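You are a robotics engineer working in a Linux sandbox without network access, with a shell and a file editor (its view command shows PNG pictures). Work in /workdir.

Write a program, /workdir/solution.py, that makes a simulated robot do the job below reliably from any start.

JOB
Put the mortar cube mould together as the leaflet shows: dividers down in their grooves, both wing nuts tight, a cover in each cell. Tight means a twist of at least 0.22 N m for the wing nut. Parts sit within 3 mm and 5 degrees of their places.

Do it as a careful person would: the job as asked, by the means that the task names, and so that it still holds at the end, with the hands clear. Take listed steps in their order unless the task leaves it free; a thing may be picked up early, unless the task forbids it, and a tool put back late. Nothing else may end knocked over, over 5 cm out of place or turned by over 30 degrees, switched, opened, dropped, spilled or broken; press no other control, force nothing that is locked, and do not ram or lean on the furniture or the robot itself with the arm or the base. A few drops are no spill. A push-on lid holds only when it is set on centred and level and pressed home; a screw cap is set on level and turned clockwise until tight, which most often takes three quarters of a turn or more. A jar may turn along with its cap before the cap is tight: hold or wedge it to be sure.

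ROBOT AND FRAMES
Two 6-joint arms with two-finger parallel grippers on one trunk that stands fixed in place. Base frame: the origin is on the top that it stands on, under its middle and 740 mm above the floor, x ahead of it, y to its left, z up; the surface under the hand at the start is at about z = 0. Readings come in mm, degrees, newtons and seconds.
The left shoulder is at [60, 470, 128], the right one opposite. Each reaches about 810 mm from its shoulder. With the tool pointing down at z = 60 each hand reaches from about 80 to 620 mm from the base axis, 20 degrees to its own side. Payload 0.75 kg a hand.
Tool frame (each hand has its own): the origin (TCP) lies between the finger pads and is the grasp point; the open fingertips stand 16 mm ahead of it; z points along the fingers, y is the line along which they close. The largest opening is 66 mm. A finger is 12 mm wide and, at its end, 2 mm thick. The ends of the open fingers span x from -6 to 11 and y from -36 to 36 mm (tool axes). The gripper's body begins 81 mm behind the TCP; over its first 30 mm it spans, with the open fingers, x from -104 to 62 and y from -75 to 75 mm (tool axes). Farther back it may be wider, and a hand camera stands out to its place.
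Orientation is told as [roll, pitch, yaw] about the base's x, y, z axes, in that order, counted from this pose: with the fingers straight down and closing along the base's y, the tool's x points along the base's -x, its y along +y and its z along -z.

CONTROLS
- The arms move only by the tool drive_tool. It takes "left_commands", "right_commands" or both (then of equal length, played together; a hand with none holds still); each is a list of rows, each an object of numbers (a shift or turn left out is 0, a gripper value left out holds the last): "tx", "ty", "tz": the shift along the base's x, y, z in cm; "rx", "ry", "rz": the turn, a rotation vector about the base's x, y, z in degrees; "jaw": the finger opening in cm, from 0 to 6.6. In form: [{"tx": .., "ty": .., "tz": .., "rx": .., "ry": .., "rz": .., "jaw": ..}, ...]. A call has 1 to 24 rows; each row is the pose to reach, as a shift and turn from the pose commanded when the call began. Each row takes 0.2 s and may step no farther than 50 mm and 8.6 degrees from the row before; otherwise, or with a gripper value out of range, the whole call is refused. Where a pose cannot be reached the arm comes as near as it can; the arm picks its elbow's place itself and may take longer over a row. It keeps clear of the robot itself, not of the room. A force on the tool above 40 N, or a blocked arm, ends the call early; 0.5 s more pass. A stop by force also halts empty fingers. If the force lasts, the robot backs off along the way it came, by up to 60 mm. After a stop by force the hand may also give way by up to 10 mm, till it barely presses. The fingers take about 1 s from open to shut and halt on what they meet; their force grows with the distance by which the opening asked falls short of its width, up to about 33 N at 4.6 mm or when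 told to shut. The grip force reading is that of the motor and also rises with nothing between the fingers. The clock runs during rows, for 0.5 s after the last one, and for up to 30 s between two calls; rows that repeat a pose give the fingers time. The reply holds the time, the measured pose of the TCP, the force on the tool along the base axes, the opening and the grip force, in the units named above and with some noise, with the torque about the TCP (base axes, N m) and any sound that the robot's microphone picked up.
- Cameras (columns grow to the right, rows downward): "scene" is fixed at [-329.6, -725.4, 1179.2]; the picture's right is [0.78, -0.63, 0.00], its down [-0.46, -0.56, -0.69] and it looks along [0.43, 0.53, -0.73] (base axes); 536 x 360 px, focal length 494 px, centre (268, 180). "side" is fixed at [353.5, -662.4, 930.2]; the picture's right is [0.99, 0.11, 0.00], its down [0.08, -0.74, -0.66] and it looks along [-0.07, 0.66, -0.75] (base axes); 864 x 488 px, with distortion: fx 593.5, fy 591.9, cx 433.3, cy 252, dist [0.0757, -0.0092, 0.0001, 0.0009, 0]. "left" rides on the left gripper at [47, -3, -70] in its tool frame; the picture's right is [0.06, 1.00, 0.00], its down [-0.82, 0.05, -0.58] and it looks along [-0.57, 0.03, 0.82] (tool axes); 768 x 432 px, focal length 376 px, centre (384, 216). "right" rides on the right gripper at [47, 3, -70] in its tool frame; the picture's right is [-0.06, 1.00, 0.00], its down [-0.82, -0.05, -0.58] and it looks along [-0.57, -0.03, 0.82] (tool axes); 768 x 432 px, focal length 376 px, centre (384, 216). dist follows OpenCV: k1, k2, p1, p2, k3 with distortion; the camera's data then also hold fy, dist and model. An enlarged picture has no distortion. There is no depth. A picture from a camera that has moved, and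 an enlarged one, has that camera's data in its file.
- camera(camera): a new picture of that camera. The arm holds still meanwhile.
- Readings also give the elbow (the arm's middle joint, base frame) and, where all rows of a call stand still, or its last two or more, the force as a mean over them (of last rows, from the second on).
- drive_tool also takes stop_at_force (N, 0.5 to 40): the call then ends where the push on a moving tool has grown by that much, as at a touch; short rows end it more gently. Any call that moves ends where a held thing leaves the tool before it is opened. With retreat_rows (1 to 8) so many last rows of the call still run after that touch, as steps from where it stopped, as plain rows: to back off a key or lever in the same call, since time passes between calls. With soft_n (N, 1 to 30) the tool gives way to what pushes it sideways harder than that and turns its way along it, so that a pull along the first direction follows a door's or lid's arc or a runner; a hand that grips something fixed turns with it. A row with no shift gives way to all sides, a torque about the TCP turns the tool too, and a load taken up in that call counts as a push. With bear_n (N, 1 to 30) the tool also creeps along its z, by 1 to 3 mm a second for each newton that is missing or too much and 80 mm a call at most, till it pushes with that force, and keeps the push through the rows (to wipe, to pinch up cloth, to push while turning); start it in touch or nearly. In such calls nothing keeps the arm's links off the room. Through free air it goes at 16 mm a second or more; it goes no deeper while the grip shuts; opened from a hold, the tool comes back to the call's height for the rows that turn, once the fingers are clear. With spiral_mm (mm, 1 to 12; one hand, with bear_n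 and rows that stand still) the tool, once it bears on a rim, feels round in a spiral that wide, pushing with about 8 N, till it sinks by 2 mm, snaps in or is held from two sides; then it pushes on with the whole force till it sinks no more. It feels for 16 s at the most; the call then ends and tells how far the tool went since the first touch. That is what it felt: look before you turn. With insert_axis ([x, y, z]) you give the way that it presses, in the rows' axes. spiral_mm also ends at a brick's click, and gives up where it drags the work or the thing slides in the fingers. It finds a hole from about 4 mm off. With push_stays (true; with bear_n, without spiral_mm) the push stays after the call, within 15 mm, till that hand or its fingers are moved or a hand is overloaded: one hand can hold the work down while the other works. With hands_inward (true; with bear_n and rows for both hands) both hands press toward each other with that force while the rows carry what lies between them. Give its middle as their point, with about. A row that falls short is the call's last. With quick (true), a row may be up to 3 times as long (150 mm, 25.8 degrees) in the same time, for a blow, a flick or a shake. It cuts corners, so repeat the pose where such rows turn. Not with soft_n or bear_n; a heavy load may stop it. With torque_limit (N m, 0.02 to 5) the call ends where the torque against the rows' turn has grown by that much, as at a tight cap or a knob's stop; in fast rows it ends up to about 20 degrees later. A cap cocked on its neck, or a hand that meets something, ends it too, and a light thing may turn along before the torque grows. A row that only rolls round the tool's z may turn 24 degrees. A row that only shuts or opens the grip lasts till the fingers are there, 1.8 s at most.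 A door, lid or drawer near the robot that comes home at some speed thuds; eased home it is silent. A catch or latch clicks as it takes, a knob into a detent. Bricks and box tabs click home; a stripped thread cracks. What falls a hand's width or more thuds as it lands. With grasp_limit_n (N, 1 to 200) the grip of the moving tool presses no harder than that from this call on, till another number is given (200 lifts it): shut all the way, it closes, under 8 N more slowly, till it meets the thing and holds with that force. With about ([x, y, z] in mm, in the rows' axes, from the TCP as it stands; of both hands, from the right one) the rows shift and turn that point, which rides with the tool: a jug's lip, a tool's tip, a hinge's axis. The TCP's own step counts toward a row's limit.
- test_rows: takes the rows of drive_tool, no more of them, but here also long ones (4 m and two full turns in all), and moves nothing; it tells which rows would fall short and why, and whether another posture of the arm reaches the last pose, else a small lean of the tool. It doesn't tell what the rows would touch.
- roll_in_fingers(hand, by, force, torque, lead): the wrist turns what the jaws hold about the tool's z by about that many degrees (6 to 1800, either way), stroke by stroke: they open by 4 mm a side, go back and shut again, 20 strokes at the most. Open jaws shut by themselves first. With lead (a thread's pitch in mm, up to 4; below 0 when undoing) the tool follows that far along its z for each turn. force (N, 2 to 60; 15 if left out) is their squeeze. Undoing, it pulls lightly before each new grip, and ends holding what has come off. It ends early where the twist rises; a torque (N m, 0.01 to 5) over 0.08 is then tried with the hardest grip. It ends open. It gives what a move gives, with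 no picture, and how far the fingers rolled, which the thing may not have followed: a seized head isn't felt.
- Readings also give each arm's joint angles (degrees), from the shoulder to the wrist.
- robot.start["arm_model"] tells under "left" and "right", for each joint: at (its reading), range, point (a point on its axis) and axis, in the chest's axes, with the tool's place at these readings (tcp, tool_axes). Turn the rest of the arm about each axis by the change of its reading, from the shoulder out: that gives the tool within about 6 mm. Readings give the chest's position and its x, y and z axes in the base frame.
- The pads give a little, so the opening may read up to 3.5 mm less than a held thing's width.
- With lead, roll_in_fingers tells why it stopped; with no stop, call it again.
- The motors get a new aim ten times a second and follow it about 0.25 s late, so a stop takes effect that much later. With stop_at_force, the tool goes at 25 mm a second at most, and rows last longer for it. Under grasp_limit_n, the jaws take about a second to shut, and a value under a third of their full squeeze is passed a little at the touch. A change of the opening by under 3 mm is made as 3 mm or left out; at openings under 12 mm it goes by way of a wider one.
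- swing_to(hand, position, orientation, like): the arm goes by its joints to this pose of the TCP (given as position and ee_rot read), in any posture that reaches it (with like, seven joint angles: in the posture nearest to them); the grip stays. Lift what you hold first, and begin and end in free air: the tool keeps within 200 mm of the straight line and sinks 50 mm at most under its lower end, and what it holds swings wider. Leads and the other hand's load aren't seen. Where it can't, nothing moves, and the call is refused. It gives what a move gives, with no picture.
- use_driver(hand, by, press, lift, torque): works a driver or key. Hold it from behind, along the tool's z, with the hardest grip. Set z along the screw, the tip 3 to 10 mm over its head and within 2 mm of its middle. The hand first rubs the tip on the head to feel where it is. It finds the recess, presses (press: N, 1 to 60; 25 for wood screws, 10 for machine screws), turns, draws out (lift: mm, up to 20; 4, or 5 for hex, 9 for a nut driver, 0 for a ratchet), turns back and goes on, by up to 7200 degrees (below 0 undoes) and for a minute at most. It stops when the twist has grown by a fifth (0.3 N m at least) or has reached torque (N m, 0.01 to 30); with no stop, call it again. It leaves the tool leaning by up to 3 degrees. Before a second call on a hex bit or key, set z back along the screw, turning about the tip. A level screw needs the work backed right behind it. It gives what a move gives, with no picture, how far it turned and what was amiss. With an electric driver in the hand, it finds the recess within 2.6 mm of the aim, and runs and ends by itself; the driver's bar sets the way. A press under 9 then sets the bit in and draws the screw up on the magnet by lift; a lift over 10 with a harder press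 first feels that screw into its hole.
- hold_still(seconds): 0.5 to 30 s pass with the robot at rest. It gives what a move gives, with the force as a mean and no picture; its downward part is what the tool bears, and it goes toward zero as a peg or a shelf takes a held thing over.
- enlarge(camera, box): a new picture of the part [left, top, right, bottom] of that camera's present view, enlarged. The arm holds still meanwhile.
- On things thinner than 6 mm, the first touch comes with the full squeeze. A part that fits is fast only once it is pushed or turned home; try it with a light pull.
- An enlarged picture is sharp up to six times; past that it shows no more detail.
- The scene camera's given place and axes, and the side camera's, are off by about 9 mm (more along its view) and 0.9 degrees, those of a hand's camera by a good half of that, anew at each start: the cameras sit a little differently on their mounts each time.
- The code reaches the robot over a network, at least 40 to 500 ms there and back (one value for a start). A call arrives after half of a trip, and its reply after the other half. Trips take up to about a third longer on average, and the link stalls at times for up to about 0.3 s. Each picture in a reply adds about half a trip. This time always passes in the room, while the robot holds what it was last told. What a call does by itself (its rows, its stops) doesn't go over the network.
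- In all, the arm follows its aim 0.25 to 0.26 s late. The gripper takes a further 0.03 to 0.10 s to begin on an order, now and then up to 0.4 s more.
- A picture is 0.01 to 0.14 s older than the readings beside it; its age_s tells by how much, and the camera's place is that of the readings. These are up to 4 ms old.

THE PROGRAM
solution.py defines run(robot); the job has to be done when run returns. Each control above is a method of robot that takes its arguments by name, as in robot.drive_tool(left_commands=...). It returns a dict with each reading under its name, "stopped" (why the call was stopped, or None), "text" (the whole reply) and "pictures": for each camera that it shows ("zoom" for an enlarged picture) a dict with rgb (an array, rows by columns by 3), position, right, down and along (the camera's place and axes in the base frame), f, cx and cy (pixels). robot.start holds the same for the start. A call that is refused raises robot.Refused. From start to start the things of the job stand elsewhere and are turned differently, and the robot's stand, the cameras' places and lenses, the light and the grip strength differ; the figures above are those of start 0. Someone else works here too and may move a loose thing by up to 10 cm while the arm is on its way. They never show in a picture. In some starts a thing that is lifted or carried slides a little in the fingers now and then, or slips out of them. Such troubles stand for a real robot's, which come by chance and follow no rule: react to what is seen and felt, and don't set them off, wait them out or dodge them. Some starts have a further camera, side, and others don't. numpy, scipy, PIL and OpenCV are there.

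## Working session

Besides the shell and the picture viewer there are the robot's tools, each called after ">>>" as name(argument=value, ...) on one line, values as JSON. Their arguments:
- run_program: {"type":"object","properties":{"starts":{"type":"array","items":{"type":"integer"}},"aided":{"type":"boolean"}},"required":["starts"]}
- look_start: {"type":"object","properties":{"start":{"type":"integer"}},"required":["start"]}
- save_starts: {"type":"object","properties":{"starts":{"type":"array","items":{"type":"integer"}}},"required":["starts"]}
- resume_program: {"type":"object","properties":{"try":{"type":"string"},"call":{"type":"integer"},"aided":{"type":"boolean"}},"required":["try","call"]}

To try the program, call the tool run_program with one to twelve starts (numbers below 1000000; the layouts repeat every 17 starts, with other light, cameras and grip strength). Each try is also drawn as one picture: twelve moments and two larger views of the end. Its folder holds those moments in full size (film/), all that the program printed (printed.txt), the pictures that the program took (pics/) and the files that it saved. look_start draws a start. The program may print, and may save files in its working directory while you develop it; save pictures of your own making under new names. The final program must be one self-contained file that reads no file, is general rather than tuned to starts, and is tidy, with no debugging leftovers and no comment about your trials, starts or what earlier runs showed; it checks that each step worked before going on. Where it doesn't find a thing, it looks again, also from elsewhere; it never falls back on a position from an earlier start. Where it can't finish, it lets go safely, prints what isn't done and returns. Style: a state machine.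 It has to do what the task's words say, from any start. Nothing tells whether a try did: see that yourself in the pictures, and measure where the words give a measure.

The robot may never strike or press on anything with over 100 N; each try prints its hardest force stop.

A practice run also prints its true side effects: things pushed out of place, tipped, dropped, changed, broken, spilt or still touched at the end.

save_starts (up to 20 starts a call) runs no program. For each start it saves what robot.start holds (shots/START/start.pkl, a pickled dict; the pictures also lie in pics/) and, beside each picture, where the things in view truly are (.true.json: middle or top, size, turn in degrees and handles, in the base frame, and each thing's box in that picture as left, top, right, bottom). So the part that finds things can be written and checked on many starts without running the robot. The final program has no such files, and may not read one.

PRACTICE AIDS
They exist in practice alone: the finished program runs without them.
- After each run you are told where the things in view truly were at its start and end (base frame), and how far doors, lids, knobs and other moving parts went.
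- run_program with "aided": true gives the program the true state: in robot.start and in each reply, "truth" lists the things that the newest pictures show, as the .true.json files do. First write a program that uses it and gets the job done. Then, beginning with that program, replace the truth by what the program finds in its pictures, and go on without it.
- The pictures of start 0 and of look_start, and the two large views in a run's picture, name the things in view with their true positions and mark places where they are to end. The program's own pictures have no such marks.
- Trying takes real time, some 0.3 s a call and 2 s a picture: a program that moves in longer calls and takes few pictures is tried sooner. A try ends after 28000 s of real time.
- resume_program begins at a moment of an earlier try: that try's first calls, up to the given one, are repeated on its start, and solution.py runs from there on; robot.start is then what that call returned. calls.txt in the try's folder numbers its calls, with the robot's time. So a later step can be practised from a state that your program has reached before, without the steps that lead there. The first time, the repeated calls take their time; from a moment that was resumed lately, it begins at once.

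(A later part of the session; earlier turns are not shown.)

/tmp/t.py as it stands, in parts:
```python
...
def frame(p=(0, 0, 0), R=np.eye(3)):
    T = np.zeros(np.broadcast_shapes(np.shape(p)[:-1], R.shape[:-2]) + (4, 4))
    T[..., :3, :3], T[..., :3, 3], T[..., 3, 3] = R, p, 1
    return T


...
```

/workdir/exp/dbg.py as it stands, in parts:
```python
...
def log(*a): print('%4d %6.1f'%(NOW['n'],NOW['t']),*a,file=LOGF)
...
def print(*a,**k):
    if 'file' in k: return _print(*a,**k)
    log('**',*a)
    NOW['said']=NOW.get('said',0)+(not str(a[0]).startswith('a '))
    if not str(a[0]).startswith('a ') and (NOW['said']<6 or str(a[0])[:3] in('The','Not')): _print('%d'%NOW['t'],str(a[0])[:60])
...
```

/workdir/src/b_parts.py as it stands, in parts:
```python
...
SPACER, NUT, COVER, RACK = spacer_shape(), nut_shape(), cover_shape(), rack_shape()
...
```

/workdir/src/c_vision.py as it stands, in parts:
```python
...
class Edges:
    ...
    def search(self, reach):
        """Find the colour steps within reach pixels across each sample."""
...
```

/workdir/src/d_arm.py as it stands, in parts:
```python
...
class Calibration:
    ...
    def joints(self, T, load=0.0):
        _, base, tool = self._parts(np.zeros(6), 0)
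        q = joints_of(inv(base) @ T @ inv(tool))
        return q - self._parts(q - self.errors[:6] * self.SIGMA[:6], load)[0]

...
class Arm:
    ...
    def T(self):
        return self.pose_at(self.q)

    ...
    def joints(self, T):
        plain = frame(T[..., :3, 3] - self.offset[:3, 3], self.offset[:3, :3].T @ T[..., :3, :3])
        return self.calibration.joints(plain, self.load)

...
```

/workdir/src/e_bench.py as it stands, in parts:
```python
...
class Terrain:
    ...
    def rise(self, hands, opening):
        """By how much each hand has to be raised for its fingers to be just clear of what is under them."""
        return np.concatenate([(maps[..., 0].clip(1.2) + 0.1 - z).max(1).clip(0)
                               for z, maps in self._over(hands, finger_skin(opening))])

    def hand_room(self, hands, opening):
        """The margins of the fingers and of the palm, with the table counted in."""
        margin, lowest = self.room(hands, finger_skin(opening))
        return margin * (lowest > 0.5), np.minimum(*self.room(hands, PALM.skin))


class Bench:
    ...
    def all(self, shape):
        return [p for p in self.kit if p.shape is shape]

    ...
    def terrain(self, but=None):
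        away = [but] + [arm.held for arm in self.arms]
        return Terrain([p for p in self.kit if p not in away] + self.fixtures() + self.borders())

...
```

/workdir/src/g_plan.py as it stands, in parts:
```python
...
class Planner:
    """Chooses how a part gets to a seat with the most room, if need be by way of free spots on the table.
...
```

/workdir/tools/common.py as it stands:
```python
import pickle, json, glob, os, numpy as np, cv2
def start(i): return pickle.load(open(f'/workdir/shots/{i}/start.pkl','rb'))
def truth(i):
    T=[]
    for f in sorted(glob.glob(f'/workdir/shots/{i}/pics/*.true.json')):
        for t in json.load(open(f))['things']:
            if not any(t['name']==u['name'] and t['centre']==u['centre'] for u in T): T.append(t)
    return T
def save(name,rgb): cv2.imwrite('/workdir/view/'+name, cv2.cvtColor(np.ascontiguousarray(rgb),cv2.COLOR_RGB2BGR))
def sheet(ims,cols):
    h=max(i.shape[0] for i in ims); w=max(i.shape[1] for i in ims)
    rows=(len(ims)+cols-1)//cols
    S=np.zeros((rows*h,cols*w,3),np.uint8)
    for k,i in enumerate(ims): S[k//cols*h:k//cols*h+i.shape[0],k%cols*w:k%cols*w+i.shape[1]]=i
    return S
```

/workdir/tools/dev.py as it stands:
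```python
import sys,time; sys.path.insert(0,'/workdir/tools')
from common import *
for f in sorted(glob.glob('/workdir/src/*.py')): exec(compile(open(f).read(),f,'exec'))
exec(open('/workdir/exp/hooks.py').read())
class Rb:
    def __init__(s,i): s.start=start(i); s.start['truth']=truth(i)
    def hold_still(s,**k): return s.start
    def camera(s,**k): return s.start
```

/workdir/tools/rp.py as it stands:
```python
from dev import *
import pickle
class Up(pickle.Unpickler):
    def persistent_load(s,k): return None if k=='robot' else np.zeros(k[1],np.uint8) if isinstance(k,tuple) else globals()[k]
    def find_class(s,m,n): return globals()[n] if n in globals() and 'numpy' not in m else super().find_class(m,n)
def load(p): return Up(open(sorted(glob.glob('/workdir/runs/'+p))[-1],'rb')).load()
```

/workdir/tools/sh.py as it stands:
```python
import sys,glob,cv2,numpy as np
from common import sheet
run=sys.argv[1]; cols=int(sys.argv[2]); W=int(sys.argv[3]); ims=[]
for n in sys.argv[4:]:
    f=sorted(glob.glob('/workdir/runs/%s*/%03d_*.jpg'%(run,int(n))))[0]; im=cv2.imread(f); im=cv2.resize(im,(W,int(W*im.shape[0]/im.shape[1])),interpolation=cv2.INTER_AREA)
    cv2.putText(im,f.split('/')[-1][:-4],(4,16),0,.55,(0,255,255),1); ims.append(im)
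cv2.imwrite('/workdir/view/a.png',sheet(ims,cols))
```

```bash
cd /workdir/tools; cat > t29.py <<'E'
from rp import *
j=load('046_start126/job_0446_choose*'); b=j.bench; b.reaches=lambda *a:True
print('extent',b.extent,'leaflet',b.leaflet.T[:3,3],[a.calibration.shift for a in b.arms])
for p in b.kit: print(p.shape.name,p.T[:3,3].round(),p.lost,bool(p.seat))
p=[p for p in b.all(SPACER) if not p.seat][0]
pl=Planner(b,p); print(pl.start.min((1,2)))
for k,g in enumerate(pl.grips):
    h=p.T@g.coming
    if h[2,2]<-0.98 and g.cost==0: print(k,h[:3,0].round(1),b.arms[1].joints(h).round(),pl.terrain.rise(h[None],g.opening),[pl.terrain.hand_room(h@frame(-Z*a),g.opening) for a in (0,45)],pl.start[1,0,k])
E
OMP_NUM_THREADS=1 python t29.py | sed 's/np.float64//g' | head -40
```

```text
extent [[  60.   -210.91]
 [ 792.09  587.31]] leaflet [585.99 141.96   0.  ] [array([33.64, 25.14,  0.  ]), array([31.01, 22.5 ,  0.  ])]
plate [386. 100.   0.] False False
collar [387. 100.  64.] False True
cover [490. 531.   0.] False False
cover [257. 249.   0.] False False
cover [459. 353.   0.] False False
rack [355. 395.   0.] False False
wall [354. 100.  14.] False True
wall [419.  99.  14.] False True
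wing nut [232.  71.   9.] False False
wing nut [528. -15.   9.] False False
spacer [389. 226.  70.] False True
spacer [72. 70.  0.] False False
divider [385.  15.  14.] False True
divider [388. 184.  14.] False True
divider [386.  71.  14.] False True
divider [388. 127.  14.] False True
[inf inf]
22 [-0.   1.  -0.2] [  92.   46.   57.    1.   87. -175.] [805.65] [((0.0), (0.0)), ((0.0), (0.0))] inf
24 [-0.  1.  0.] [  92.   38.   72.    1.   71. -175.] [823.84] [((0.0), (0.0)), ((0.0), (0.0))] inf
26 [-0.   1.   0.2] [  92.   32.   84.    1.   55. -175.] [829.27] [((0.0), (0.0)), ((0.0), (0.0))] inf
72 [ 0.  -1.   0.2] [92. 48. 54.  1. 89.  5.] [97.99] [((0.0), (0.0)), ((0.0), (1.5))] inf
74 [ 0. -1.  0.] [92. 40. 69.  1. 73.  5.] [805.48] [((0.0), (0.0)), ((0.0), (0.0))] inf
76 [ 0.  -1.  -0.2] [92. 33. 82.  0. 57.  6.] [821.53] [((0.0), (0.0)), ((0.0), (0.0))] inf
122 [-0.5  0.9 -0.2] [ 93.  45.  59.  -3.  86. 157.] [837.7] [((0.0), (0.0)), ((0.0), (0.0))] inf
124 [-0.5  0.9  0. ] [ 91.  38.  72.   1.  71. 155.] [837.92] [((0.0), (0.0)), ((0.0), (0.0))] inf
126 [-0.5  0.9  0.2] [ 89.  33.  83.   7.  57. 149.] [838.18] [((0.0), (0.0)), ((0.0), (0.0))] inf
172 [ 0.5 -0.9  0.2] [ 94.  47.  56.  -4.  87. -22.] [833.51] [((0.0), (0.0)), ((0.0), (0.0))] inf
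174 [ 0.5 -0.9  0. ] [ 92.  40.  69.   1.  72. -25.] [834.75] [((0.0), (0.0)), ((0.0), (0.0))] inf
176 [ 0.5 -0.9 -0.2] [ 90.  34.  81.   7.  59. -30.] [836.14] [((0.0), (0.0)), ((0.0), (0.0))] inf
222 [-0.9  0.5 -0.2] [ 95.  43.  64.  -7.  81. 130.] [836.14] [((0.0), (0.0)), ((0.0), (0.0))] inf
224 [-0.9  0.5  0. ] [ 91.  39.  71.   1.  72. 124.] [834.75] [((0.0), (0.0)), ((0.0), (0.0))] inf
226 [-0.9  0.5  0.2] [ 88.  35.  78.  11.  64. 116.] [833.51] [((0.0), (0.0)), ((0.0), (0.0))] inf
272 [ 0.9 -0.5  0.2] [ 95.  44.  62.  -8.  81. -49.] [838.63] [((0.0), (0.0)), ((0.0), (0.0))] inf
274 [ 0.9 -0.5  0. ] [ 92.  39.  70.   1.  72. -55.] [842.22] [((0.0), (0.0)), ((0.0), (0.0))] inf
276 [ 0.9 -0.5 -0.2] [ 89.  36.  77.  11.  64. -62.] [841.03] [((0.0), (0.0)), ((0.0), (0.0))] inf
322 [-1.  -0.  -0.2] [ 95.  40.  70. -10.  73. 102.] [809.62] [((0.0), (0.0)), ((0.0), (0.0))] inf
324 [-1. -0.  0.] [91. 39. 70.  1. 72. 94.] [794.3] [((0.0), (0.0)), ((0.0), (0.0))] inf
326 [-1.  -0.   0.2] [87. 39. 71. 12. 72. 87.] [97.99] [((0.0), (0.0)), ((0.0), (0.0))] inf
```

```bash
cd /workdir; awk '$1>=690 && $1<=765' runs/046_start122/log.txt | cut -c1-230; sed -n '694,699p;736,743p' runs/046_start122/calls.txt | cut -c1-200
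```

```text
 690 1183.4   look#225 x1 l hand [0.0 0.0 -0.0 -0.0 -0.0 -0.0] sup [0.83 1164.07] 0.5s | wing nut [-1.2 0.1 -1.5 1.0 0.0 -1.1] sup [0.86 221.57 0.85] gap 43.0 
 691 1183.4   plan wing nut left at [460 72 30] -> SPOT [180 304 9] tilt 10/19 q3 57/138 cost 12.6 early 10 21.1s
 696 1215.4   look#227 x1 l hand [-0.7 0.5 -0.3 -0.2 0.1 0.2] sup [0.89 1987.28] 0.4s | wing nut [0.2 -0.0 -0.3 0.1 0.1 0.0] sup [0.88 329.10 0.87] gap 43.0 
 696 1215.4 SET_DOWN
 698 1219.7 STOP drive_tool stopped in row 6 (left hand): the force on the tool passed its limit at 42 N (the readings are from after the stop); the commanded pose is now the measured one
 698 1219.7    from [-62.0 -1.6 138.2 12.5 58.8 -98.1] to [-62.0 -0.2 138.5 12.6 56.8 -98.2] rows 6 row4 [-62.0 -0.5 138.4 12.6 57.1 -98.2] now [-62.0 -1.7 138.3 12.6 58.6 -98.0] F [-1.2 -0.4 6.7]
 698 1219.7 ** set_down: the left hand was stopped: stopped in row 6 (left hand): the force on the tool passed its limit at 42 N (the readings are from after the stop); the commanded pose is now the measured one
 698 1219.7 RECOVER
 700 1222.3 CARRY
 702 1222.3   look#229 x1 l hand [-0.0 -0.2 0.1 -0.0 -0.0 -0.1] sup [0.88 1806.73] 0.4s | wing nut [0.0 -0.0 -0.0 -0.2 0.1 0.0] sup [0.89 311.86 0.88] gap 43.0 
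 703 1222.3   plan wing nut left at [178 307 21] -> SPOT [180 304 9] tilt 19/19 q3 138/139 cost 12.6 early 10 21.3s
 706 1245.7   look#231 x1 l hand [0.2 0.3 -0.4 0.0 0.1 0.1] sup [0.88 1950.28] 0.4s | wing nut [-0.0 -0.0 0.0 0.2 -0.1 0.1] sup [0.88 318.88 0.87] gap 43.0 
 706 1245.7 SET_DOWN
 708 1250.0 RELEASE
 712 1254.3   look#232 x3 l hand [-0.1 0.1 -0.3 0.3 0.0 0.1] sup [0.71 1280.84] 0.5s | wing nut [0.0 -0.0 0.0 -0.0 -0.0 0.0] sup [0.22 237.22 0.21] gap 57.8 
 712 1254.3    LOST wing nut [180 304 9] [0.22 237.22]
 712 1254.3 SEEK
 715 1259.4   look#233 x1 l hand [-0.4 0.0 -1.4 0.2 0.2 -0.2] sup [0.86 1613.27] 0.3s
 715 1259.4    BACK wing nut [185 311 9] [0.81 216.50]
 717 1259.4   plan wing nut left at [185 311 9] -> seat [320 185 97] tilt 41/50 q3 134/115 cost 5.4 early 0 0.0s
 717 1259.4 REACH
 720 1266.3   look#234 x3 l hand [0.6 -2.7 -1.5 0.3 0.5 0.1] sup [0.59 496.43] 0.5s | wing nut [0.0 -0.0 0.0 0.0 -0.0 0.0] sup [0.35 252.29 0.33] gap 57.8 
 720 1266.3    LOST wing nut [185 311 9] [0.35 252.29]
 720 1266.3   discover 2.0s [('wing nut', '[185 313 14]')] missing [] 
 720 1266.3 ** reach: the wing nut has moved
 720 1266.3 RECOVER
 724 1271.0    test left hand would fall short: row 15, 16 (row 15: the arm would meet the robot's body; short by 14.0 mm and 3.0 degrees; no clear posture reaches the last pose from here; it does with the tool turned by
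 726 1271.0    test left hand would fall short: row 15, 16 (row 15: the arm would meet the robot's body; short by 14.0 mm and 3.0 degrees; no clear posture reaches the last pose from here; it does with the tool turned by
 728 1271.0    test left hand would fall short: row 15, 16 (row 15: the arm would meet the robot's body; short by 14.0 mm and 3.0 degrees; no clear posture reaches the last pose from here; it does with the tool turned by
 730 1271.0    test left hand would fall short: row 15, 16 (row 15: the arm would meet the robot's body; short by 14.0 mm and 3.0 degrees; no clear posture reaches the last pose from here; it does with the tool turned by
 732 1271.0   plan wing nut left at [185 313 14] -> SPOT [180 304 9] tilt 19/18 q3 144/139 cost 13.7 early 9 21.0s
 732 1271.0 REACH
 736 1302.4   look#235 x1 l hand [0.4 -1.9 3.3 -0.0 0.3 -0.1] sup [0.89 849.28] 0.2s | wing nut [-2.0 -1.5 0.0 0.0 0.0 -0.4] sup [0.88 240.86 0.88] gap 57.8 
 736 1302.4 GRASP
 741 1309.2 STOP drive_tool stopped in row 1 (left hand): the force on the tool passed its limit at 42 N (the readings are from after the stop); the commanded pose is now the measured one
 741 1309.2 ** grasp: the left hand was stopped: stopped in row 1 (left hand): the force on the tool passed its limit at 42 N (the readings are from after the stop); the commanded pose is now the measured one
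 741 1309.2 RECOVER
 747 1314.7    test left hand would fall short: row 15, 16 (row 15: the arm would meet the robot's body; short by 10.0 mm and 2.0 degrees; no clear posture reaches the last pose from here; it does with the tool turned by
 749 1314.7    test left hand would fall short: row 15, 16 (row 15: the arm would meet the robot's body; short by 10.0 mm and 2.0 degrees; no clear posture reaches the last pose from here; it does with the tool turned by
 751 1314.7    test left hand would fall short: row 15, 16 (row 15: the arm would meet the robot's body; short by 10.0 mm and 2.0 degrees; no clear posture reaches the last pose from here; it does with the tool turned by
 753 1314.7   plan wing nut left at [187 312 14] -> SPOT [180 304 9] tilt 19/18 q3 145/139 cost 13.7 early 9 20.4s
 753 1314.7 REACH
 757 1345.2   look#236 x1 l hand [-0.1 0.4 -1.2 0.0 -0.1 0.5] sup [0.79 463.40] 0.2s | wing nut [0.9 1.1 0.0 0.0 -0.0 0.3] sup [0.82 232.71 0.80] gap 57.8 
 757 1345.2 GRASP
 763 1353.9 STOP drive_tool stopped in row 1 (left hand): the force on the tool passed its limit at 52 N (the readings are from after the stop); the commanded pose is now the measured one
 763 1353.9 ** grasp: the left hand was stopped: stopped in row 1 (left hand): the force on the tool passed its limit at 52 N (the readings are from after the stop); the commanded pose is now the measured one
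 763 1353.9 RECOVER
694 1215.4 s drive_tool
695 1215.5 s camera
696 1215.6 s enlarge
697 1217.9 s drive_tool
698 1219.7 s drive_tool
699 1220.8 s hold_still
736 1302.4 s camera
737 1304.2 s drive_tool
738 1305.6 s drive_tool
739 1307.2 s drive_tool
740 1308.4 s drive_tool
741 1309.2 s drive_tool
742 1310.3 s hold_still
743 1311.2 s drive_tool
```

```bash
cd /workdir; awk '$1>=308 && $1<=362' runs/046_start122/log.txt | cut -c1-200 | sed 's/  */ /g'
```

```text
 308 509.4 look#102 x3 l hand [-0.1 0.1 -0.4 0.1 -0.2 0.0] sup [0.85 3934.30] 2.1s | divider [-0.6 0.2 -0.4 0.0 1.0 0.1] sup [0.64 375.54 0.63] gap 19.3 
 308 509.4 discover 0.4s [] missing ['divider'] 
 308 509.4 GRASP
 314 522.0 CARRY
 316 522.0 look#104 x1 l hand [-0.0 0.1 0.1 -0.1 0.1 0.0] sup [0.85 3258.97] 0.8s | divider [0.7 0.8 1.0 -1.2 -0.6 -0.3] sup [0.75 336.84 0.70] gap 5.3 
 317 522.0 plan divider left at [318 255 28] -> seat [328 -25 14] tilt 20/21 q3 109/62 cost 3.7 early 12 0.0s
 322 536.2 look#106 x1 l hand [-0.3 -0.0 0.9 -0.0 0.1 0.1] sup [0.84 2989.62] 0.9s | divider [0.4 -0.3 -0.1 0.1 1.1 -0.1] sup [0.81 147.40 0.79] gap 5.3 
 322 536.2 INSERT
 323 538.2 slide [-0.9 -0.0 -2.8] dq [0.45 0.75 -1.08 -1.27 0.53 0.99] err [-0.15 -0.03 0.61 0.20 -0.50 -0.14] F [-9 23 -5] 
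 324 539.2 slide [-0.1 -2.4 0.2] dq [0.15 0.09 -0.05 -0.17 -0.09 -0.06] err [-0.06 0.51 -0.97 -0.11 0.32 0.06] F [-9 24 -5] 
 326 539.2 look#108 x1 l hand [0.3 0.2 -0.1 -0.0 0.1 0.0] sup [0.82 2849.67] 0.8s | divider [-0.0 0.0 0.2 0.0 0.4 0.0] sup [0.75 161.39 0.64] gap 5.3 
 327 541.2 slide [-0.4 1.4 -1.4] dq [0.21 -0.47 1.36 -0.34 -0.69 0.00] err [0.06 -0.51 1.17 -0.10 -0.80 -0.01] F [9 -27 -0] 
 328 542.2 slide [0.2 0.3 1.0] dq [-0.06 0.57 -0.79 0.12 0.38 -0.13] err [0.08 0.17 -0.54 -0.16 0.59 0.07] F [-8 24 -6] 
 329 544.1 slide [0.7 0.3 2.9] dq [-0.07 -0.03 1.35 0.21 -1.48 -0.38] err [-0.01 -0.05 -0.42 0.22 0.49 -0.25] F [5 -13 2] push
 331 544.1 look#110 x5 l hand [0.1 -0.2 -0.4 -0.2 -0.1 -0.0] sup [0.82 2723.39] 4.2s | divider [-3.6 2.5 5.8 -5.2 -10.4 -2.0] sup [0.87 149.24 0.59] gap 5.3 
 332 550.1 slide [-0.1 -0.4 -1.4] dq [-0.00 -0.09 -0.60 -0.04 0.65 0.23] err [0.05 0.10 0.04 -0.22 -0.17 0.24] F [6 -20 1] 
 334 550.1 look#112 x9 l hand [0.1 -0.1 0.0 -0.0 -0.0 0.0] sup [0.82 2787.03] 6.3s | divider [0.0 0.2 0.5 -0.5 -0.2 -0.2] sup [0.81 168.88 0.51] gap 5.3 
 334 550.1 ** insert: the divider has slid in the fingers
 334 550.1 RECOVER
 336 560.0 CARRY
 338 560.0 look#114 x9 l hand [0.0 0.1 0.2 0.1 0.0 -0.1] sup [0.84 3244.11] 7.7s | divider [-0.0 0.0 -0.1 -0.1 -0.6 0.0] sup [0.79 173.49 0.48] gap 5.3 
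 339 560.0 plan divider left at [323 -29 81] -> SPOT [190 310 0] tilt 11/31 q3 56/136 cost 9.6 early 0 3.1s
 344 584.8 look#116 x1 l hand [-0.2 0.1 -0.7 -0.1 0.5 -0.2] sup [0.83 1564.38] 0.4s | divider [1.2 0.2 -2.0 -0.5 7.1 0.6] sup [0.79 353.69 0.68] gap 5.3 
 344 584.8 SET_DOWN
 346 589.1 RELEASE
 350 593.5 look#117 x3 l hand [0.8 -0.5 -0.3 -0.0 -0.3 -0.2] sup [0.58 561.91] 0.7s | divider [0.0 0.0 0.0 0.0 0.0 0.0] sup [0.03 134.64 0.02] gap 19.3 
 350 593.5 LOST divider [190 310 0] [0.03 134.64]
 350 593.5 SEEK
 353 597.6 look#118 x1 l hand [-0.2 -0.2 -0.6 0.2 0.1 -0.1] sup [0.79 1545.06] 0.3s
 356 597.6 plan divider left at [190 355 2] -> SPOT [190 -150 0] tilt 34/50 q3 134/70 cost 15.7 early 0 3.1s
 356 597.6 REACH
 359 612.9 look#120 x1 l hand [0.4 0.1 0.3 0.1 -0.1 0.1] sup [0.88 1443.61] 0.4s | divider [3.2 -0.0 -1.0 -0.1 5.2 -0.4] sup [0.79 280.68 0.68] gap 66.0 
 359 612.9 GRASP
 362 618.4 STOP drive_tool stopped in row 3 (left hand): the force on the tool passed its limit at 50 N (the readings are from after the stop); the commanded pose is now the measured one
 362 618.4 from [-69.1 12.4 130.1 16.4 72.4 13.0] to [-68.7 12.9 131.0 16.7 71.2 12.4] rows 1 row4 [-68.7 12.9 131.0 16.7 71.2 12.4] now [-69.2 12.3 130.2 16.4 72.3 13.5] F [0.3 -2.1 5.2]
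 362 618.4 ** grasp: the left hand was stopped: stopped in row 3 (left hand): the force on the tool passed its limit at 50 N (the readings are from after the stop); the commanded pose is now the meas
 362 618.4 RECOVER
```

```bash
cd /workdir; python tools/sh.py 046_start122 2 700 107 108 109 110 115 116
```

```text
(no output)
```

View /workdir/view/a.png

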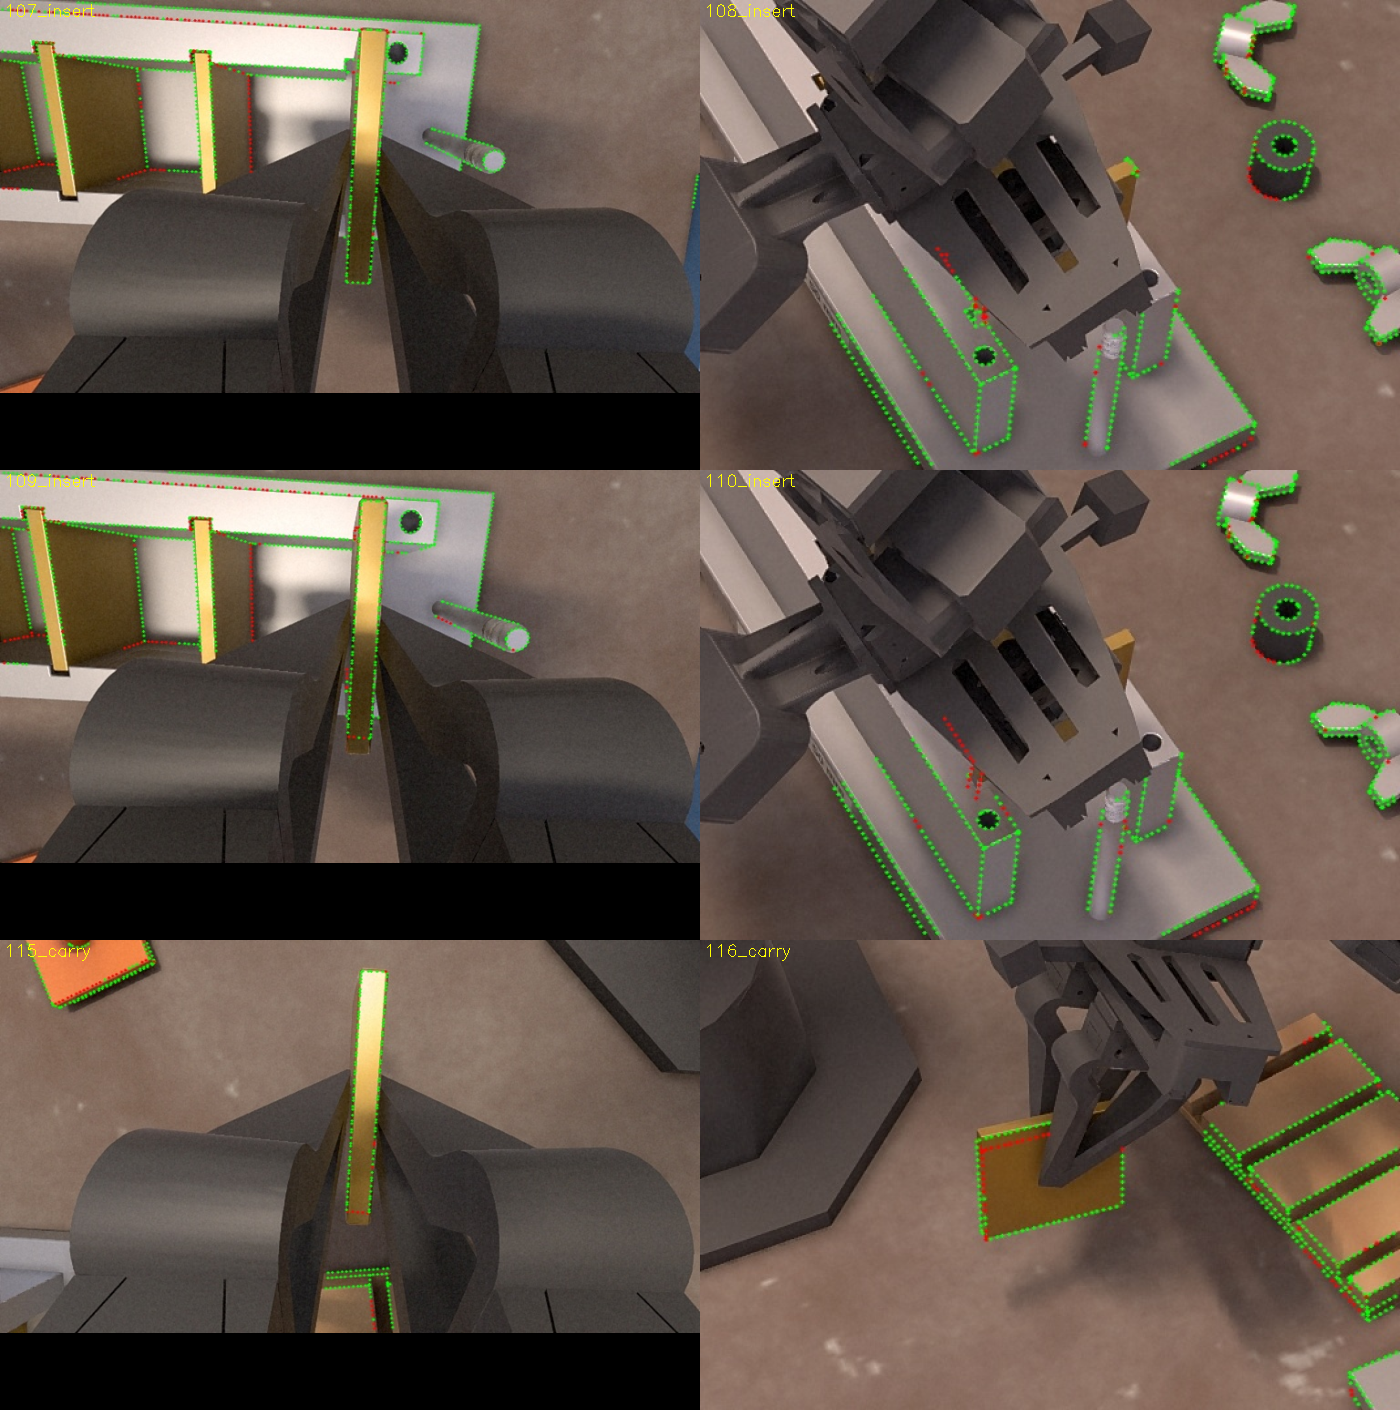

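```bash
cd /workdir/tools; grep -l "looks/" *.py; cat dev.py | head -40; ls ../runs/046_start122/pics | head -8; ls ../runs/046_start122/looks | head -4; cat $(grep -l "looks/" *.py | head -1)
```

```text
import sys,time; sys.path.insert(0,'/workdir/tools')
from common import *
for f in sorted(glob.glob('/workdir/src/*.py')): exec(compile(open(f).read(),f,'exec'))
exec(open('/workdir/exp/hooks.py').read())
class Rb:
    def __init__(s,i): s.start=start(i); s.start['truth']=truth(i)
    def hold_still(s,**k): return s.start
    def camera(s,**k): return s.start
000_left.json
000_left.png
000_right.json
000_right.png
000_scene.json
000_scene.png
000_side.json
000_side.png
0031.pkl
0031.tru
0034.pkl
0034.tru
```

```bash
cd /workdir; cat src/c_vision.py
```

```text
# ---------------------------------------------------------------- fitting shapes to pictures


class Pose:
    """A rigid transform that a fit may change; sigma is its doubt in its own axes (mm, degrees)."""

    def __init__(self, T, sigma):
        self.expect(T, sigma)

    def expect(self, T, sigma):
        self.T, self.prior = T.copy(), T.copy()
        sigma = np.asarray(sigma, float)
        self.sigma = np.repeat(sigma, 3) if len(sigma) == 2 else sigma
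        self.spread = np.diag(self.sigma ** 2)

    @property
    def doubt(self):
        return np.sqrt(np.diag(self.spread))


def flatly(shift, twist):
    """The doubt of a thing that stands on something level."""
    return np.array([shift, shift, 0, 0, 0, twist])


def chained(chain):
    T = np.eye(4)
    for link in chain:
        T = T @ (link.T if isinstance(link, Pose) else link)
    return T


class Body:
    """A shape at the end of a chain of transforms."""

    def __init__(self, shape, *chain):
        self.shape, self.chain = shape, chain

    @property
    def T(self):
        return chained(self.chain)

    @property
    def middle(self):
        return carry(self.T, self.shape.middle)

    def distance(self, other):
        return min(a.shape.distance(carry(inv(a.T) @ b.T, b.shape.skin)) for a, b in ((self, other), (other, self)))


def paints(rgb):
    """How much each colour looks like each kind of surface, from 0 to 1."""
    r, g, b = np.moveaxis(np.asarray(rgb, np.float32) + 3, -1, 0)
    warm, yellow, blue = np.log(r / g), np.log(g / b), np.log(b / r)

    def above(value, limit, width):
        return np.clip((value - limit) / width + 0.5, 0, 1)

    return {
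        "orange": above(warm, 0.36, 0.16),
        "brass": np.maximum(above(yellow, 0.55, 0.3) * above(-warm, -0.52, 0.2), above(g, 200, 40)),
        "wood": above(-blue, 0.3, 0.2) * above(-warm, -0.55, 0.2),
        "blue": above(blue, 0.3, 0.2),
        "grey": above(-np.abs(blue), -0.45, 0.2),
        "dark": above(-np.abs(blue), -0.3, 0.2) * above(-g, -130, 60),
        "white": above(-np.abs(blue), -0.45, 0.2) * above(g, 90, 40),
    }


class View:
    """One picture, the chain that leads to its camera, and what stands in it."""

    def __init__(self, picture, *chain):
        rgb = picture["rgb"]
        self.f, self.centre = picture["f"], np.array([picture["cx"], picture["cy"]]) - 0.5
        if np.any(picture.get("dist", 0)):
            lens = np.array([[self.f, 0, self.centre[0]], [0, picture.get("fy", self.f), self.centre[1]], [0, 0, 1]])
            plain = lens.copy()
            plain[1, 1] = self.f
            rgb = cv2.undistort(rgb, lens, np.asarray(picture["dist"], float), None, plain)
        self.rgb, self.chain = rgb, chain
        self.size = np.array(rgb.shape[1::-1])
        self.bodies, self.screens = [], []
        self._levels = {}

    @property
    def T(self):
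        return chained(self.chain)

    def level(self, step):
        """The picture, smoothed for reading it at steps of so many pixels."""
        if step not in self._levels:
            self._levels[step] = cv2.GaussianBlur(self.rgb.astype(np.float32), (0, 0), 0.6 * step)
        return self._levels[step]

    def project(self, points):
        local = carry(inv(self.T), points)
        depth = np.maximum(local[..., 2], 1e-3)
        return self.centre + self.f * local[..., :2] / depth[..., None], depth

    def inside(self, pixels, margin=2):
        return np.all((pixels > margin) & (pixels < self.size - 1 - margin), -1)

    def hidden(self, points, paint=None):
        """Which points lie behind something, or behind something of this paint."""
        eye, hidden = self.T[:3, 3], np.zeros(len(points), bool)
        for body in self.bodies + self.screens:
            if paint in (None, body.shape.paint):
                back = inv(body.T)
                hidden |= body.shape.hides(carry(back, points), carry(back, eye))
        return hidden

    def read(self, pixels, step=1):
        pixels = pixels.astype(np.float32)
        return cv2.remap(self.level(step), pixels[..., 0], pixels[..., 1], cv2.INTER_LINEAR,
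                         borderMode=cv2.BORDER_REPLICATE)


def camera_frame(picture):
    R = np.array([picture["right"], picture["down"], picture["along"]], float).T
    u, _, v = np.linalg.svd(R)
    return frame(picture["position"], u @ v)


class Edges:
    """The edge samples of one body that one view should show, and what it shows near them."""

    PEAKS = 4

    def __init__(self, view, body, spacing=5.0):
        self.view, self.body = view, body
        T, camera = body.T, view.T
        eye = carry(inv(T), camera[:3, 3])
        s, run = body.shape.edges_for(eye)
        ray = unit(eye - s[:, 0])
        front = np.einsum("nkj,nj->nk", s[:, 2:4], ray) > 0.03
        pixels, depth = view.project(carry(T, s[:, 0]))
        tangent = view.project(carry(T, s[:, 0] + 0.1 * s[:, 1]))[0] - pixels
        keep = front.any(1) & (depth > 15) & view.inside(pixels) & (norm(np.cross(s[:, 1], ray), axis=1) > 0.2)
        stride = norm(np.diff(pixels, axis=0, prepend=pixels[:1]), axis=1).clip(0, spacing)
        keep &= np.diff(np.floor(np.cumsum(stride) / spacing + 1e-6), prepend=-1) > 0
        index = np.flatnonzero(keep)
        if len(index):
            lifted = s[index, 0] + 0.15 * unit(s[index, 2] + s[index, 3]) + 0.6 * ray[index]
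            index = index[~view.hidden(carry(T, lifted))]
        self.index, self.local, self.run = index, s[index, 0], run[index]
        self.pixels, self.scale = pixels[index], view.f / depth[index]
        self.across = unit(np.cross(s[index, 1], ray[index])) @ T[:3, :3].T
        self.tangent = unit(tangent[index])
        self.normal = self.tangent[:, ::-1] * [-1, 1]
        reach = [np.sum((view.project(carry(T, self.local + 0.1 * s[index, k]))[0] - self.pixels) * self.normal, 1)
                 for k in (4, 5)]
        self.painted = [np.any([front[index, k] & (side * reach[k] > 0) for k in (0, 1)], 0) for side in (-1, 1)]

    def __len__(self):
        return len(self.index)

    def offsets(self):
        """How far each sample has moved across its edge since it was laid out, in pixels."""
        return np.sum((self.view.project(carry(self.body.T, self.local))[0] - self.pixels) * self.normal, 1)

    def slopes(self, columns, count):
        """Change of those offsets with each free number of the poses."""
        points, camera = carry(self.body.T, self.local), self.view.T
        local = carry(inv(camera), points)
        g = np.c_[self.normal, -np.sum(self.normal * local[:, :2], 1) / local[:, 2]]
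        g = (g * (self.view.f / local[:, 2:])) @ camera[:3, :3].T
        J = np.zeros((len(self), count))
        for chain, sign in ((self.body.chain, 1), (self.view.chain, -1)):
            for k, link in enumerate(chain):
                if isinstance(link, Pose) and link in columns:
                    W = chained(chain[:k + 1])
                    block = np.c_[g @ W[:3, :3], np.radians(np.cross(points - W[:3, 3], g) @ W[:3, :3])]
                    J[:, columns[link]] += sign * block[:, link.sigma > 0]
        return J

    def search(self, reach):
        """Find the colour steps within reach pixels across each sample."""
        self.step = step = int(np.clip(2 ** np.ceil(np.log2(max(reach / 24, 1))), 1, 8))
        half = int(reach / step) + 4
        across = np.arange(-half, half + 1) * step
        line = self.pixels[:, None] + across[:, None] * self.normal[:, None]
        colour = np.mean([self.view.read(line + t * step * self.tangent[:, None], step) for t in (-1.6, 0, 1.6)], 0)
        level = np.sqrt(colour + 10)
        change = np.zeros(colour.shape[:2])
        change[:, 1:-1] = norm(level[:, 2:] - level[:, :-2], axis=2)
        change[~self.view.inside(line, 0)] = 0
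        strength = change ** 2 / (change ** 2 + 0.6 ** 2)
        paint = paints(colour)[self.body.shape.paint]
        for side, painted in zip((2, -2), self.painted):
            strength[painted] *= 0.15 + 0.85 * np.roll(paint[painted], side, 1)
        left, right = np.roll(change, 1, 1), np.roll(change, -1, 1)
        strength[(change <= left) | (change < right) | (change < 0.15)] = 0
        strength[:, :2] = strength[:, -2:] = 0
        place = across + step * 0.5 * (right - left) / np.maximum(2 * change - left - right, 1e-6)
        best = np.argsort(-strength * (1 - 0.3 * np.abs(across) / across[-1]), 1)[:, :self.PEAKS]
        self.strength = np.take_along_axis(strength, best, 1)
        self.found = np.where(self.strength > 0, np.take_along_axis(place, best, 1), 1e3)
        self.tolerance = np.hypot(0.7 * step, 0.2 * self.scale)
        shared = np.bincount(self.run)[self.run]
        self.weight = 1 / ((0.4 * step) ** 2 + shared * ((0.2 * step) ** 2 + (0.08 * self.scale) ** 2))

    def matches(self):
        """For each sample, from 0 to 1, how well the picture shows an edge where it now lies."""
        miss = (self.found - self.offsets()[:, None]) / (1.5 * self.tolerance[:, None])
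        return (np.minimum(self.strength * 1.6, 1) * np.exp(-0.5 * miss ** 2)).max(1)

    def faint(self):
        """Which samples have the same paint on both sides, so that they may well not show."""
        camera, faint = self.view.T, np.ones(len(self), bool)
        for side in (-1, 1):
            beside = self.pixels + side * self.normal * (1 + self.scale[:, None])
            rays = np.c_[(beside - self.view.centre) / self.view.f, np.ones(len(self))]
            faint &= self.view.hidden(carry(camera, rays * (self.view.f / self.scale[:, None] + 80)), self.body.shape.paint)
        return faint


class Fit:
    """Moves the given poses till the edges of the views' bodies lie on the pictures' edges."""

    random = np.random.default_rng(0)

    def __init__(self, views, poses, rounds=3, spacing=5.0, reach=90):
        self.columns, self.count = {}, 0
        for pose in poses:
            free = int(np.sum(pose.sigma > 0))
            self.columns[pose] = slice(self.count, self.count + free)
            self.count += free
        self.sigma = np.concatenate([p.sigma[p.sigma > 0] for p in poses] + [[]])
        spread = np.diag(self.sigma ** 2)
        for k in range(rounds):
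            self.edges = [e for v in views for b in v.bodies if len(e := Edges(v, b, spacing))]
            if not self.edges:
                return
            J = [e.slopes(self.columns, self.count) for e in self.edges]
            doubts = [np.sqrt(np.einsum("ij,ij->i", j @ spread, j)) for j in J]
            for e, doubt in zip(self.edges, doubts):
                e.search(np.clip(2.5 * np.percentile(doubt, 80) + 0.6 * e.scale.mean(), 5, reach))
            if self.count:
                covariance = self._solve(np.vstack(J), np.concatenate(doubts), spread, 24 if k == 0 else 6)
                spread = 0.02 * spread + 9 * covariance
        for pose, columns in self.columns.items():
            pose.spread = np.zeros((6, 6))
            pose.spread[np.ix_(pose.sigma > 0, pose.sigma > 0)] = covariance[columns, columns]

    def _solve(self, J, doubt, spread, tries):
        found, strength, tolerance, weight = (
            np.concatenate([getattr(e, name) for e in self.edges])
            for name in ("found", "strength", "tolerance", "weight"))
        away = np.concatenate([step_between(p.prior, p.T)[p.sigma > 0] for p in self.columns])
        prior = self.sigma ** -2
        worth = 0.25 * np.sqrt(np.minimum(weight * tolerance ** 2, 1))

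        def likeness(steps, width):
            miss = (found - (steps @ J.T)[..., None]) / width[:, None]
            return strength * np.exp(-0.5 * np.minimum(miss * miss, 60))

        def score(steps, width):
            return 4 * likeness(steps, width).max(-1) @ worth - 0.5 * (away + steps) ** 2 @ prior

        def improve(steps, width):
            like = likeness(steps, width)
            total = like.sum(-1)
            aim = (like * found).sum(-1) / np.maximum(total, 1e-12)
            w = weight * (tolerance / width) ** 2 * total / (total + 0.25)
            H = np.array([(J.T * row) @ J for row in w]) + np.diag(prior)
            return np.linalg.solve(H, ((w * aim) @ J - prior * away)[..., None])[..., 0], H

        root = np.linalg.cholesky(spread + 1e-12 * np.eye(self.count))
        draws = self.random.standard_normal((12 * tries, self.count)) @ root.T
        draws = draws[np.argsort(-score(draws, np.hypot(tolerance, 0.3 * doubt)))[:tries]]
        steps = np.vstack([np.zeros(self.count), draws])
        for part in (0.5, 0.35, 0.25, 0.17, 0.11, 0.07, 0.04, 0.02):
            steps = improve(steps, np.hypot(tolerance, part * doubt))[0]
        steps = np.vstack([np.zeros(self.count), steps])
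        steps = steps[np.argsort(-score(steps, 1.5 * tolerance))[:3]]
        for part in (1.5, 1.2, 1, 1, 1):
            steps, H = improve(steps, part * tolerance)
        best = np.argmax(score(steps, tolerance))
        for pose, columns in self.columns.items():
            step = np.zeros(6)
            step[pose.sigma > 0] = steps[best, columns]
            pose.T = nudge(pose.T, step)
        return np.linalg.inv(H[best])

    def support(self, bodies=None):
        """The share of the edges, of all bodies or of these, that the pictures confirm, and their length in mm."""
        chosen = [e for e in self.edges if bodies is None or e.body in bodies]
        if not chosen:
            return 0.0, 0.0
        length, match, faint = np.concatenate([(5 / e.scale, e.matches(), e.faint()) for e in chosen], 1)
        return float(np.average(match, weights=1 - 0.7 * faint * (1 - match))), float(length.sum())

    def weakest(self, bodies):
        """That share for the edges that pin the first body along one of its axes, for the axis where it is least."""
        chosen = [e for e in self.edges if e.body in bodies]
        if not chosen:
            return 0.0
        match, faint = np.concatenate([(e.matches(), e.faint()) for e in chosen], 1)
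        weights = (np.vstack([e.across for e in chosen]) @ bodies[0].T[:3, :3]).T ** 2 * (1 - 0.7 * faint * (1 - match))
        return float(np.min((weights @ match + 5 * self.support(bodies)[0]) / (weights.sum(1) + 5)))
```

```bash
cd /workdir/tools; grep -l "looks" *.py; ls -t *.py | head -20 | tr '\n' ' '; ls ../runs/046_start122/pics | sed -n '9,20p' | tr '\n' ' '; head -8 ../runs/046_start122/calls.txt; cat ../runs/046_start122/pics/$(ls ../runs/046_start122/pics | grep zoom.json | head -1); du -sh ../runs; df -h /workdir | tail -1
```

```text
t29.py t28.py t20.py ed.py t27.py t25.py t26.py rp.py t24.py sum.py t19.py t23.py t22.py t21.py t18.py t17.py t16.py t15.py t14.py t13.py 002_left.json 002_left.png 004_right.json 004_right.png 005_scene.json 005_scene.png 007_left.json 007_left.png 009_left.json 009_left.png 011_left.json 011_left.png 1 1.1 s hold_still
2 1.1 s camera
3 2.2 s hold_still
4 2.3 s camera
5 2.4 s camera
6 3.6 s drive_tool
7 3.6 s camera
8 4.8 s drive_tool
{"position": [28.0, -482.8, 948.1], "right": [0.8967, -0.4426, 0.0], "down": [-0.3709, -0.7515, -0.5456], "along": [0.2415, 0.4893, -0.838], "f": 1158.2, "cx": -267.9, "cy": -179.9, "age_s": 0.036}8.7G	../runs
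/dev/vda        252G   11G   71G  13% /
```

```bash
cd /workdir/tools; cat > rl.py <<'E'
from rp import *
import json,os,re
def picture(run,n):
    f=glob.glob('%s/pics/%03d_*.json'%(run,n))[0]; p=json.load(open(f)); p['rgb']=cv2.imread(f[:-4]+'png')[...,::-1].copy(); return f.split('_')[-1][:-5],p
class Replay:
    def __init__(s,run,n): s.run,s.n=run,n
    def camera(s,**k):
        s.n+=1; name,p=picture(s.run,s.n); return {'pictures':{name:p}}
    enlarge=camera
def look_at(run,n):
    run=glob.glob('/workdir/runs/'+run)[0]
    b,arm,part,doubt,scene,state=Up(open('%s/looks/%04d.pkl'%(run,n),'rb')).load()
    b.robot=Replay(run,n); return b,arm,part,doubt,scene,state
def v(x,n=1): return '['+' '.join('%.*f'%(n,a) for a in np.ravel(x))+']'
E
cd ../runs; python - <<'E'
import glob,re,numpy as np
tot=0
for d in sorted(glob.glob('04[56]*')):
    st=''; first=False
    for l in open(d+'/log.txt'):
        w=l.split()
        if len(w)==3 and w[2].isupper(): first=(st=='GRASP'); st=w[2]
        m=re.search(r'look#(\d+) x(\d+).*\| ([a-z ]+) \[([^\]]*)\] sup \[([^\]]*)\]',l)
        if m and st in('CARRY','INSERT'):
            s=np.array(m[4].split(),float); tot+=1
            if (abs(s[1])>1.8 or abs(s[3])>2.8 or abs(s[5])>2.8) or not first and (abs(s[4])>3 or np.hypot(s[0],s[2])>2.5): print(d[4:],w[0],'#'+m[1],'x'+m[2],st[0],'F' if first else ' ',m[3],m[4],'|',m[5])
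            first=False
print(tot)
E
```

```text
start102 288 #87 x1 C   divider 0.4 -1.2 -0.2 2.9 1.9 1.0 | 0.75 202.67 0.74
start102 309 #97 x1 I   divider -1.2 -0.3 0.8 0.5 -3.9 0.4 | 0.74 153.10 0.58
start102 359 #117 x1 I   divider -0.9 -0.0 3.7 0.0 -2.4 0.3 | 0.86 127.13 0.67
start102 601 #190 x1 C F wing nut -0.7 2.4 -0.7 2.5 -0.3 -0.3 | 0.90 486.45 0.87
start102 1046 #283 x9 I   cover -1.6 -0.5 0.3 -1.6 6.2 -0.1 | 0.67 343.90 0.55
start102 1049 #285 x1 I   cover 0.5 -0.0 -0.2 -0.3 -5.2 -0.3 | 0.76 358.72 0.71
start120 134 #32 x1 C   wall -1.7 -2.0 3.8 -0.9 -0.3 0.1 | 0.73 726.92 0.72
start120 138 #34 x1 I   wall 4.2 1.3 1.3 -0.1 1.2 -0.6 | 0.76 738.83 0.75
start120 173 #48 x2 C   divider -0.2 0.3 7.8 -0.7 -1.2 -0.2 | 0.82 330.91 0.73
start120 212 #66 x9 C F divider 1.6 3.0 23.5 -7.7 -0.3 0.7 | 0.68 261.75 0.60
start120 218 #68 x2 C   divider 0.4 -3.2 -0.4 7.9 1.1 -1.1 | 0.72 294.75 0.69
start120 273 #92 x9 C   divider 0.3 -1.2 -0.1 3.8 0.6 0.3 | 0.63 290.41 0.59
start122 331 #110 x5 I   divider -3.6 2.5 5.8 -5.2 -10.4 -2.0 | 0.87 149.24 0.59
start122 344 #116 x1 C   divider 1.2 0.2 -2.0 -0.5 7.1 0.6 | 0.79 353.69 0.68
start122 422 #138 x4 I   divider -1.2 1.6 0.5 -3.5 19.5 -2.3 | 0.75 129.97 0.74
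start122 429 #142 x9 C   divider -1.0 -1.2 5.6 2.6 -17.3 1.5 | 0.77 162.51 0.58
start122 433 #144 x9 C   divider -1.3 -0.5 0.4 1.1 -4.2 1.0 | 0.66 194.37 0.51
start122 437 #146 x2 I   divider 2.4 -0.7 -2.1 1.5 6.7 -0.0 | 0.62 182.61 0.60
start122 442 #148 x9 I   divider -0.2 0.0 -4.4 -0.8 -4.7 -0.2 | 0.67 200.39 0.65
start122 445 #150 x5 I   divider 0.8 0.8 -1.4 -2.6 -5.1 -0.3 | 0.76 185.90 0.67
start122 465 #160 x9 I   divider -0.3 2.0 -0.1 -4.6 -1.3 -1.7 | 0.81 142.42 0.74
start122 855 #247 x1 C F wing nut -0.4 -2.3 -1.3 -0.7 -0.1 0.5 | 0.92 477.54 0.90
start123 617 #199 x1 C F wing nut 4.0 2.1 1.3 -1.4 -0.5 -0.3 | 0.87 441.21 0.86
start123 1007 #257 x2 C   cover -1.1 0.0 5.5 -0.2 0.1 1.6 | 0.87 638.73 0.86
start124 118 #21 x2 C   wall 6.4 -0.4 0.6 0.9 -1.2 -0.3 | 0.91 1066.47 0.88
start124 632 #201 x1 C F wing nut 0.4 2.4 -1.3 -1.0 -1.0 0.5 | 0.89 420.42 0.89
start128 272 #68 x2 C   divider 0.2 0.0 7.5 -0.4 -1.6 -0.3 | 0.80 353.27 0.68
start128 470 #150 x1 C   divider -0.5 -0.4 3.5 0.5 0.3 -0.7 | 0.77 287.06 0.76
start128 732 #231 x1 C F wing nut 5.3 2.1 2.1 -1.4 -0.1 -1.1 | 0.87 442.13 0.86
start133 193 #51 x9 C   divider 0.0 -1.1 4.5 1.0 -1.3 0.6 | 0.66 304.91 0.64
start133 289 #95 x2 I   divider -2.9 -0.9 2.1 4.1 -3.1 0.2 | 0.63 148.25 0.62
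start133 627 #241 x9 C   divider -1.1 -0.6 3.3 1.6 -0.2 0.2 | 0.62 344.17 0.57
start133 655 #253 x9 I   divider -1.5 -1.1 -0.8 3.1 -3.0 -0.2 | 0.64 333.89 0.60
start133 711 #277 x9 I   divider 1.6 1.4 0.9 -3.5 3.2 0.2 | 0.67 317.29 0.66
start133 715 #279 x9 I   divider -1.7 -1.4 -1.0 3.9 -3.4 -0.4 | 0.64 333.75 0.59
start133 733 #287 x9 I   divider -1.6 -1.1 -0.5 3.1 -2.9 -0.3 | 0.64 331.81 0.58
start133 890 #338 x9 C   divider 4.5 0.3 11.6 -0.4 0.3 -0.8 | 0.78 326.85 0.59
start133 945 #352 x9 C F divider 0.4 1.2 1.9 -3.6 1.2 -0.6 | 0.57 292.87 0.55
start134 390 #126 x1 C   divider -2.2 -0.4 1.1 0.2 -5.6 0.8 | 0.80 216.50 0.73
start134 414 #138 x1 I   divider 0.4 0.3 -0.6 -1.1 -3.5 -0.1 | 0.81 177.03 0.79
start134 420 #142 x1 I   divider -1.0 -0.1 0.5 0.1 -3.1 0.3 | 0.82 134.62 0.77
start134 423 #144 x1 I   divider -0.8 0.1 0.1 -0.0 -3.4 0.5 | 0.82 124.21 0.81
start134 671 #214 x1 C F wing nut -1.0 -1.9 0.6 0.1 0.2 0.8 | 0.90 455.67 0.88
944
```

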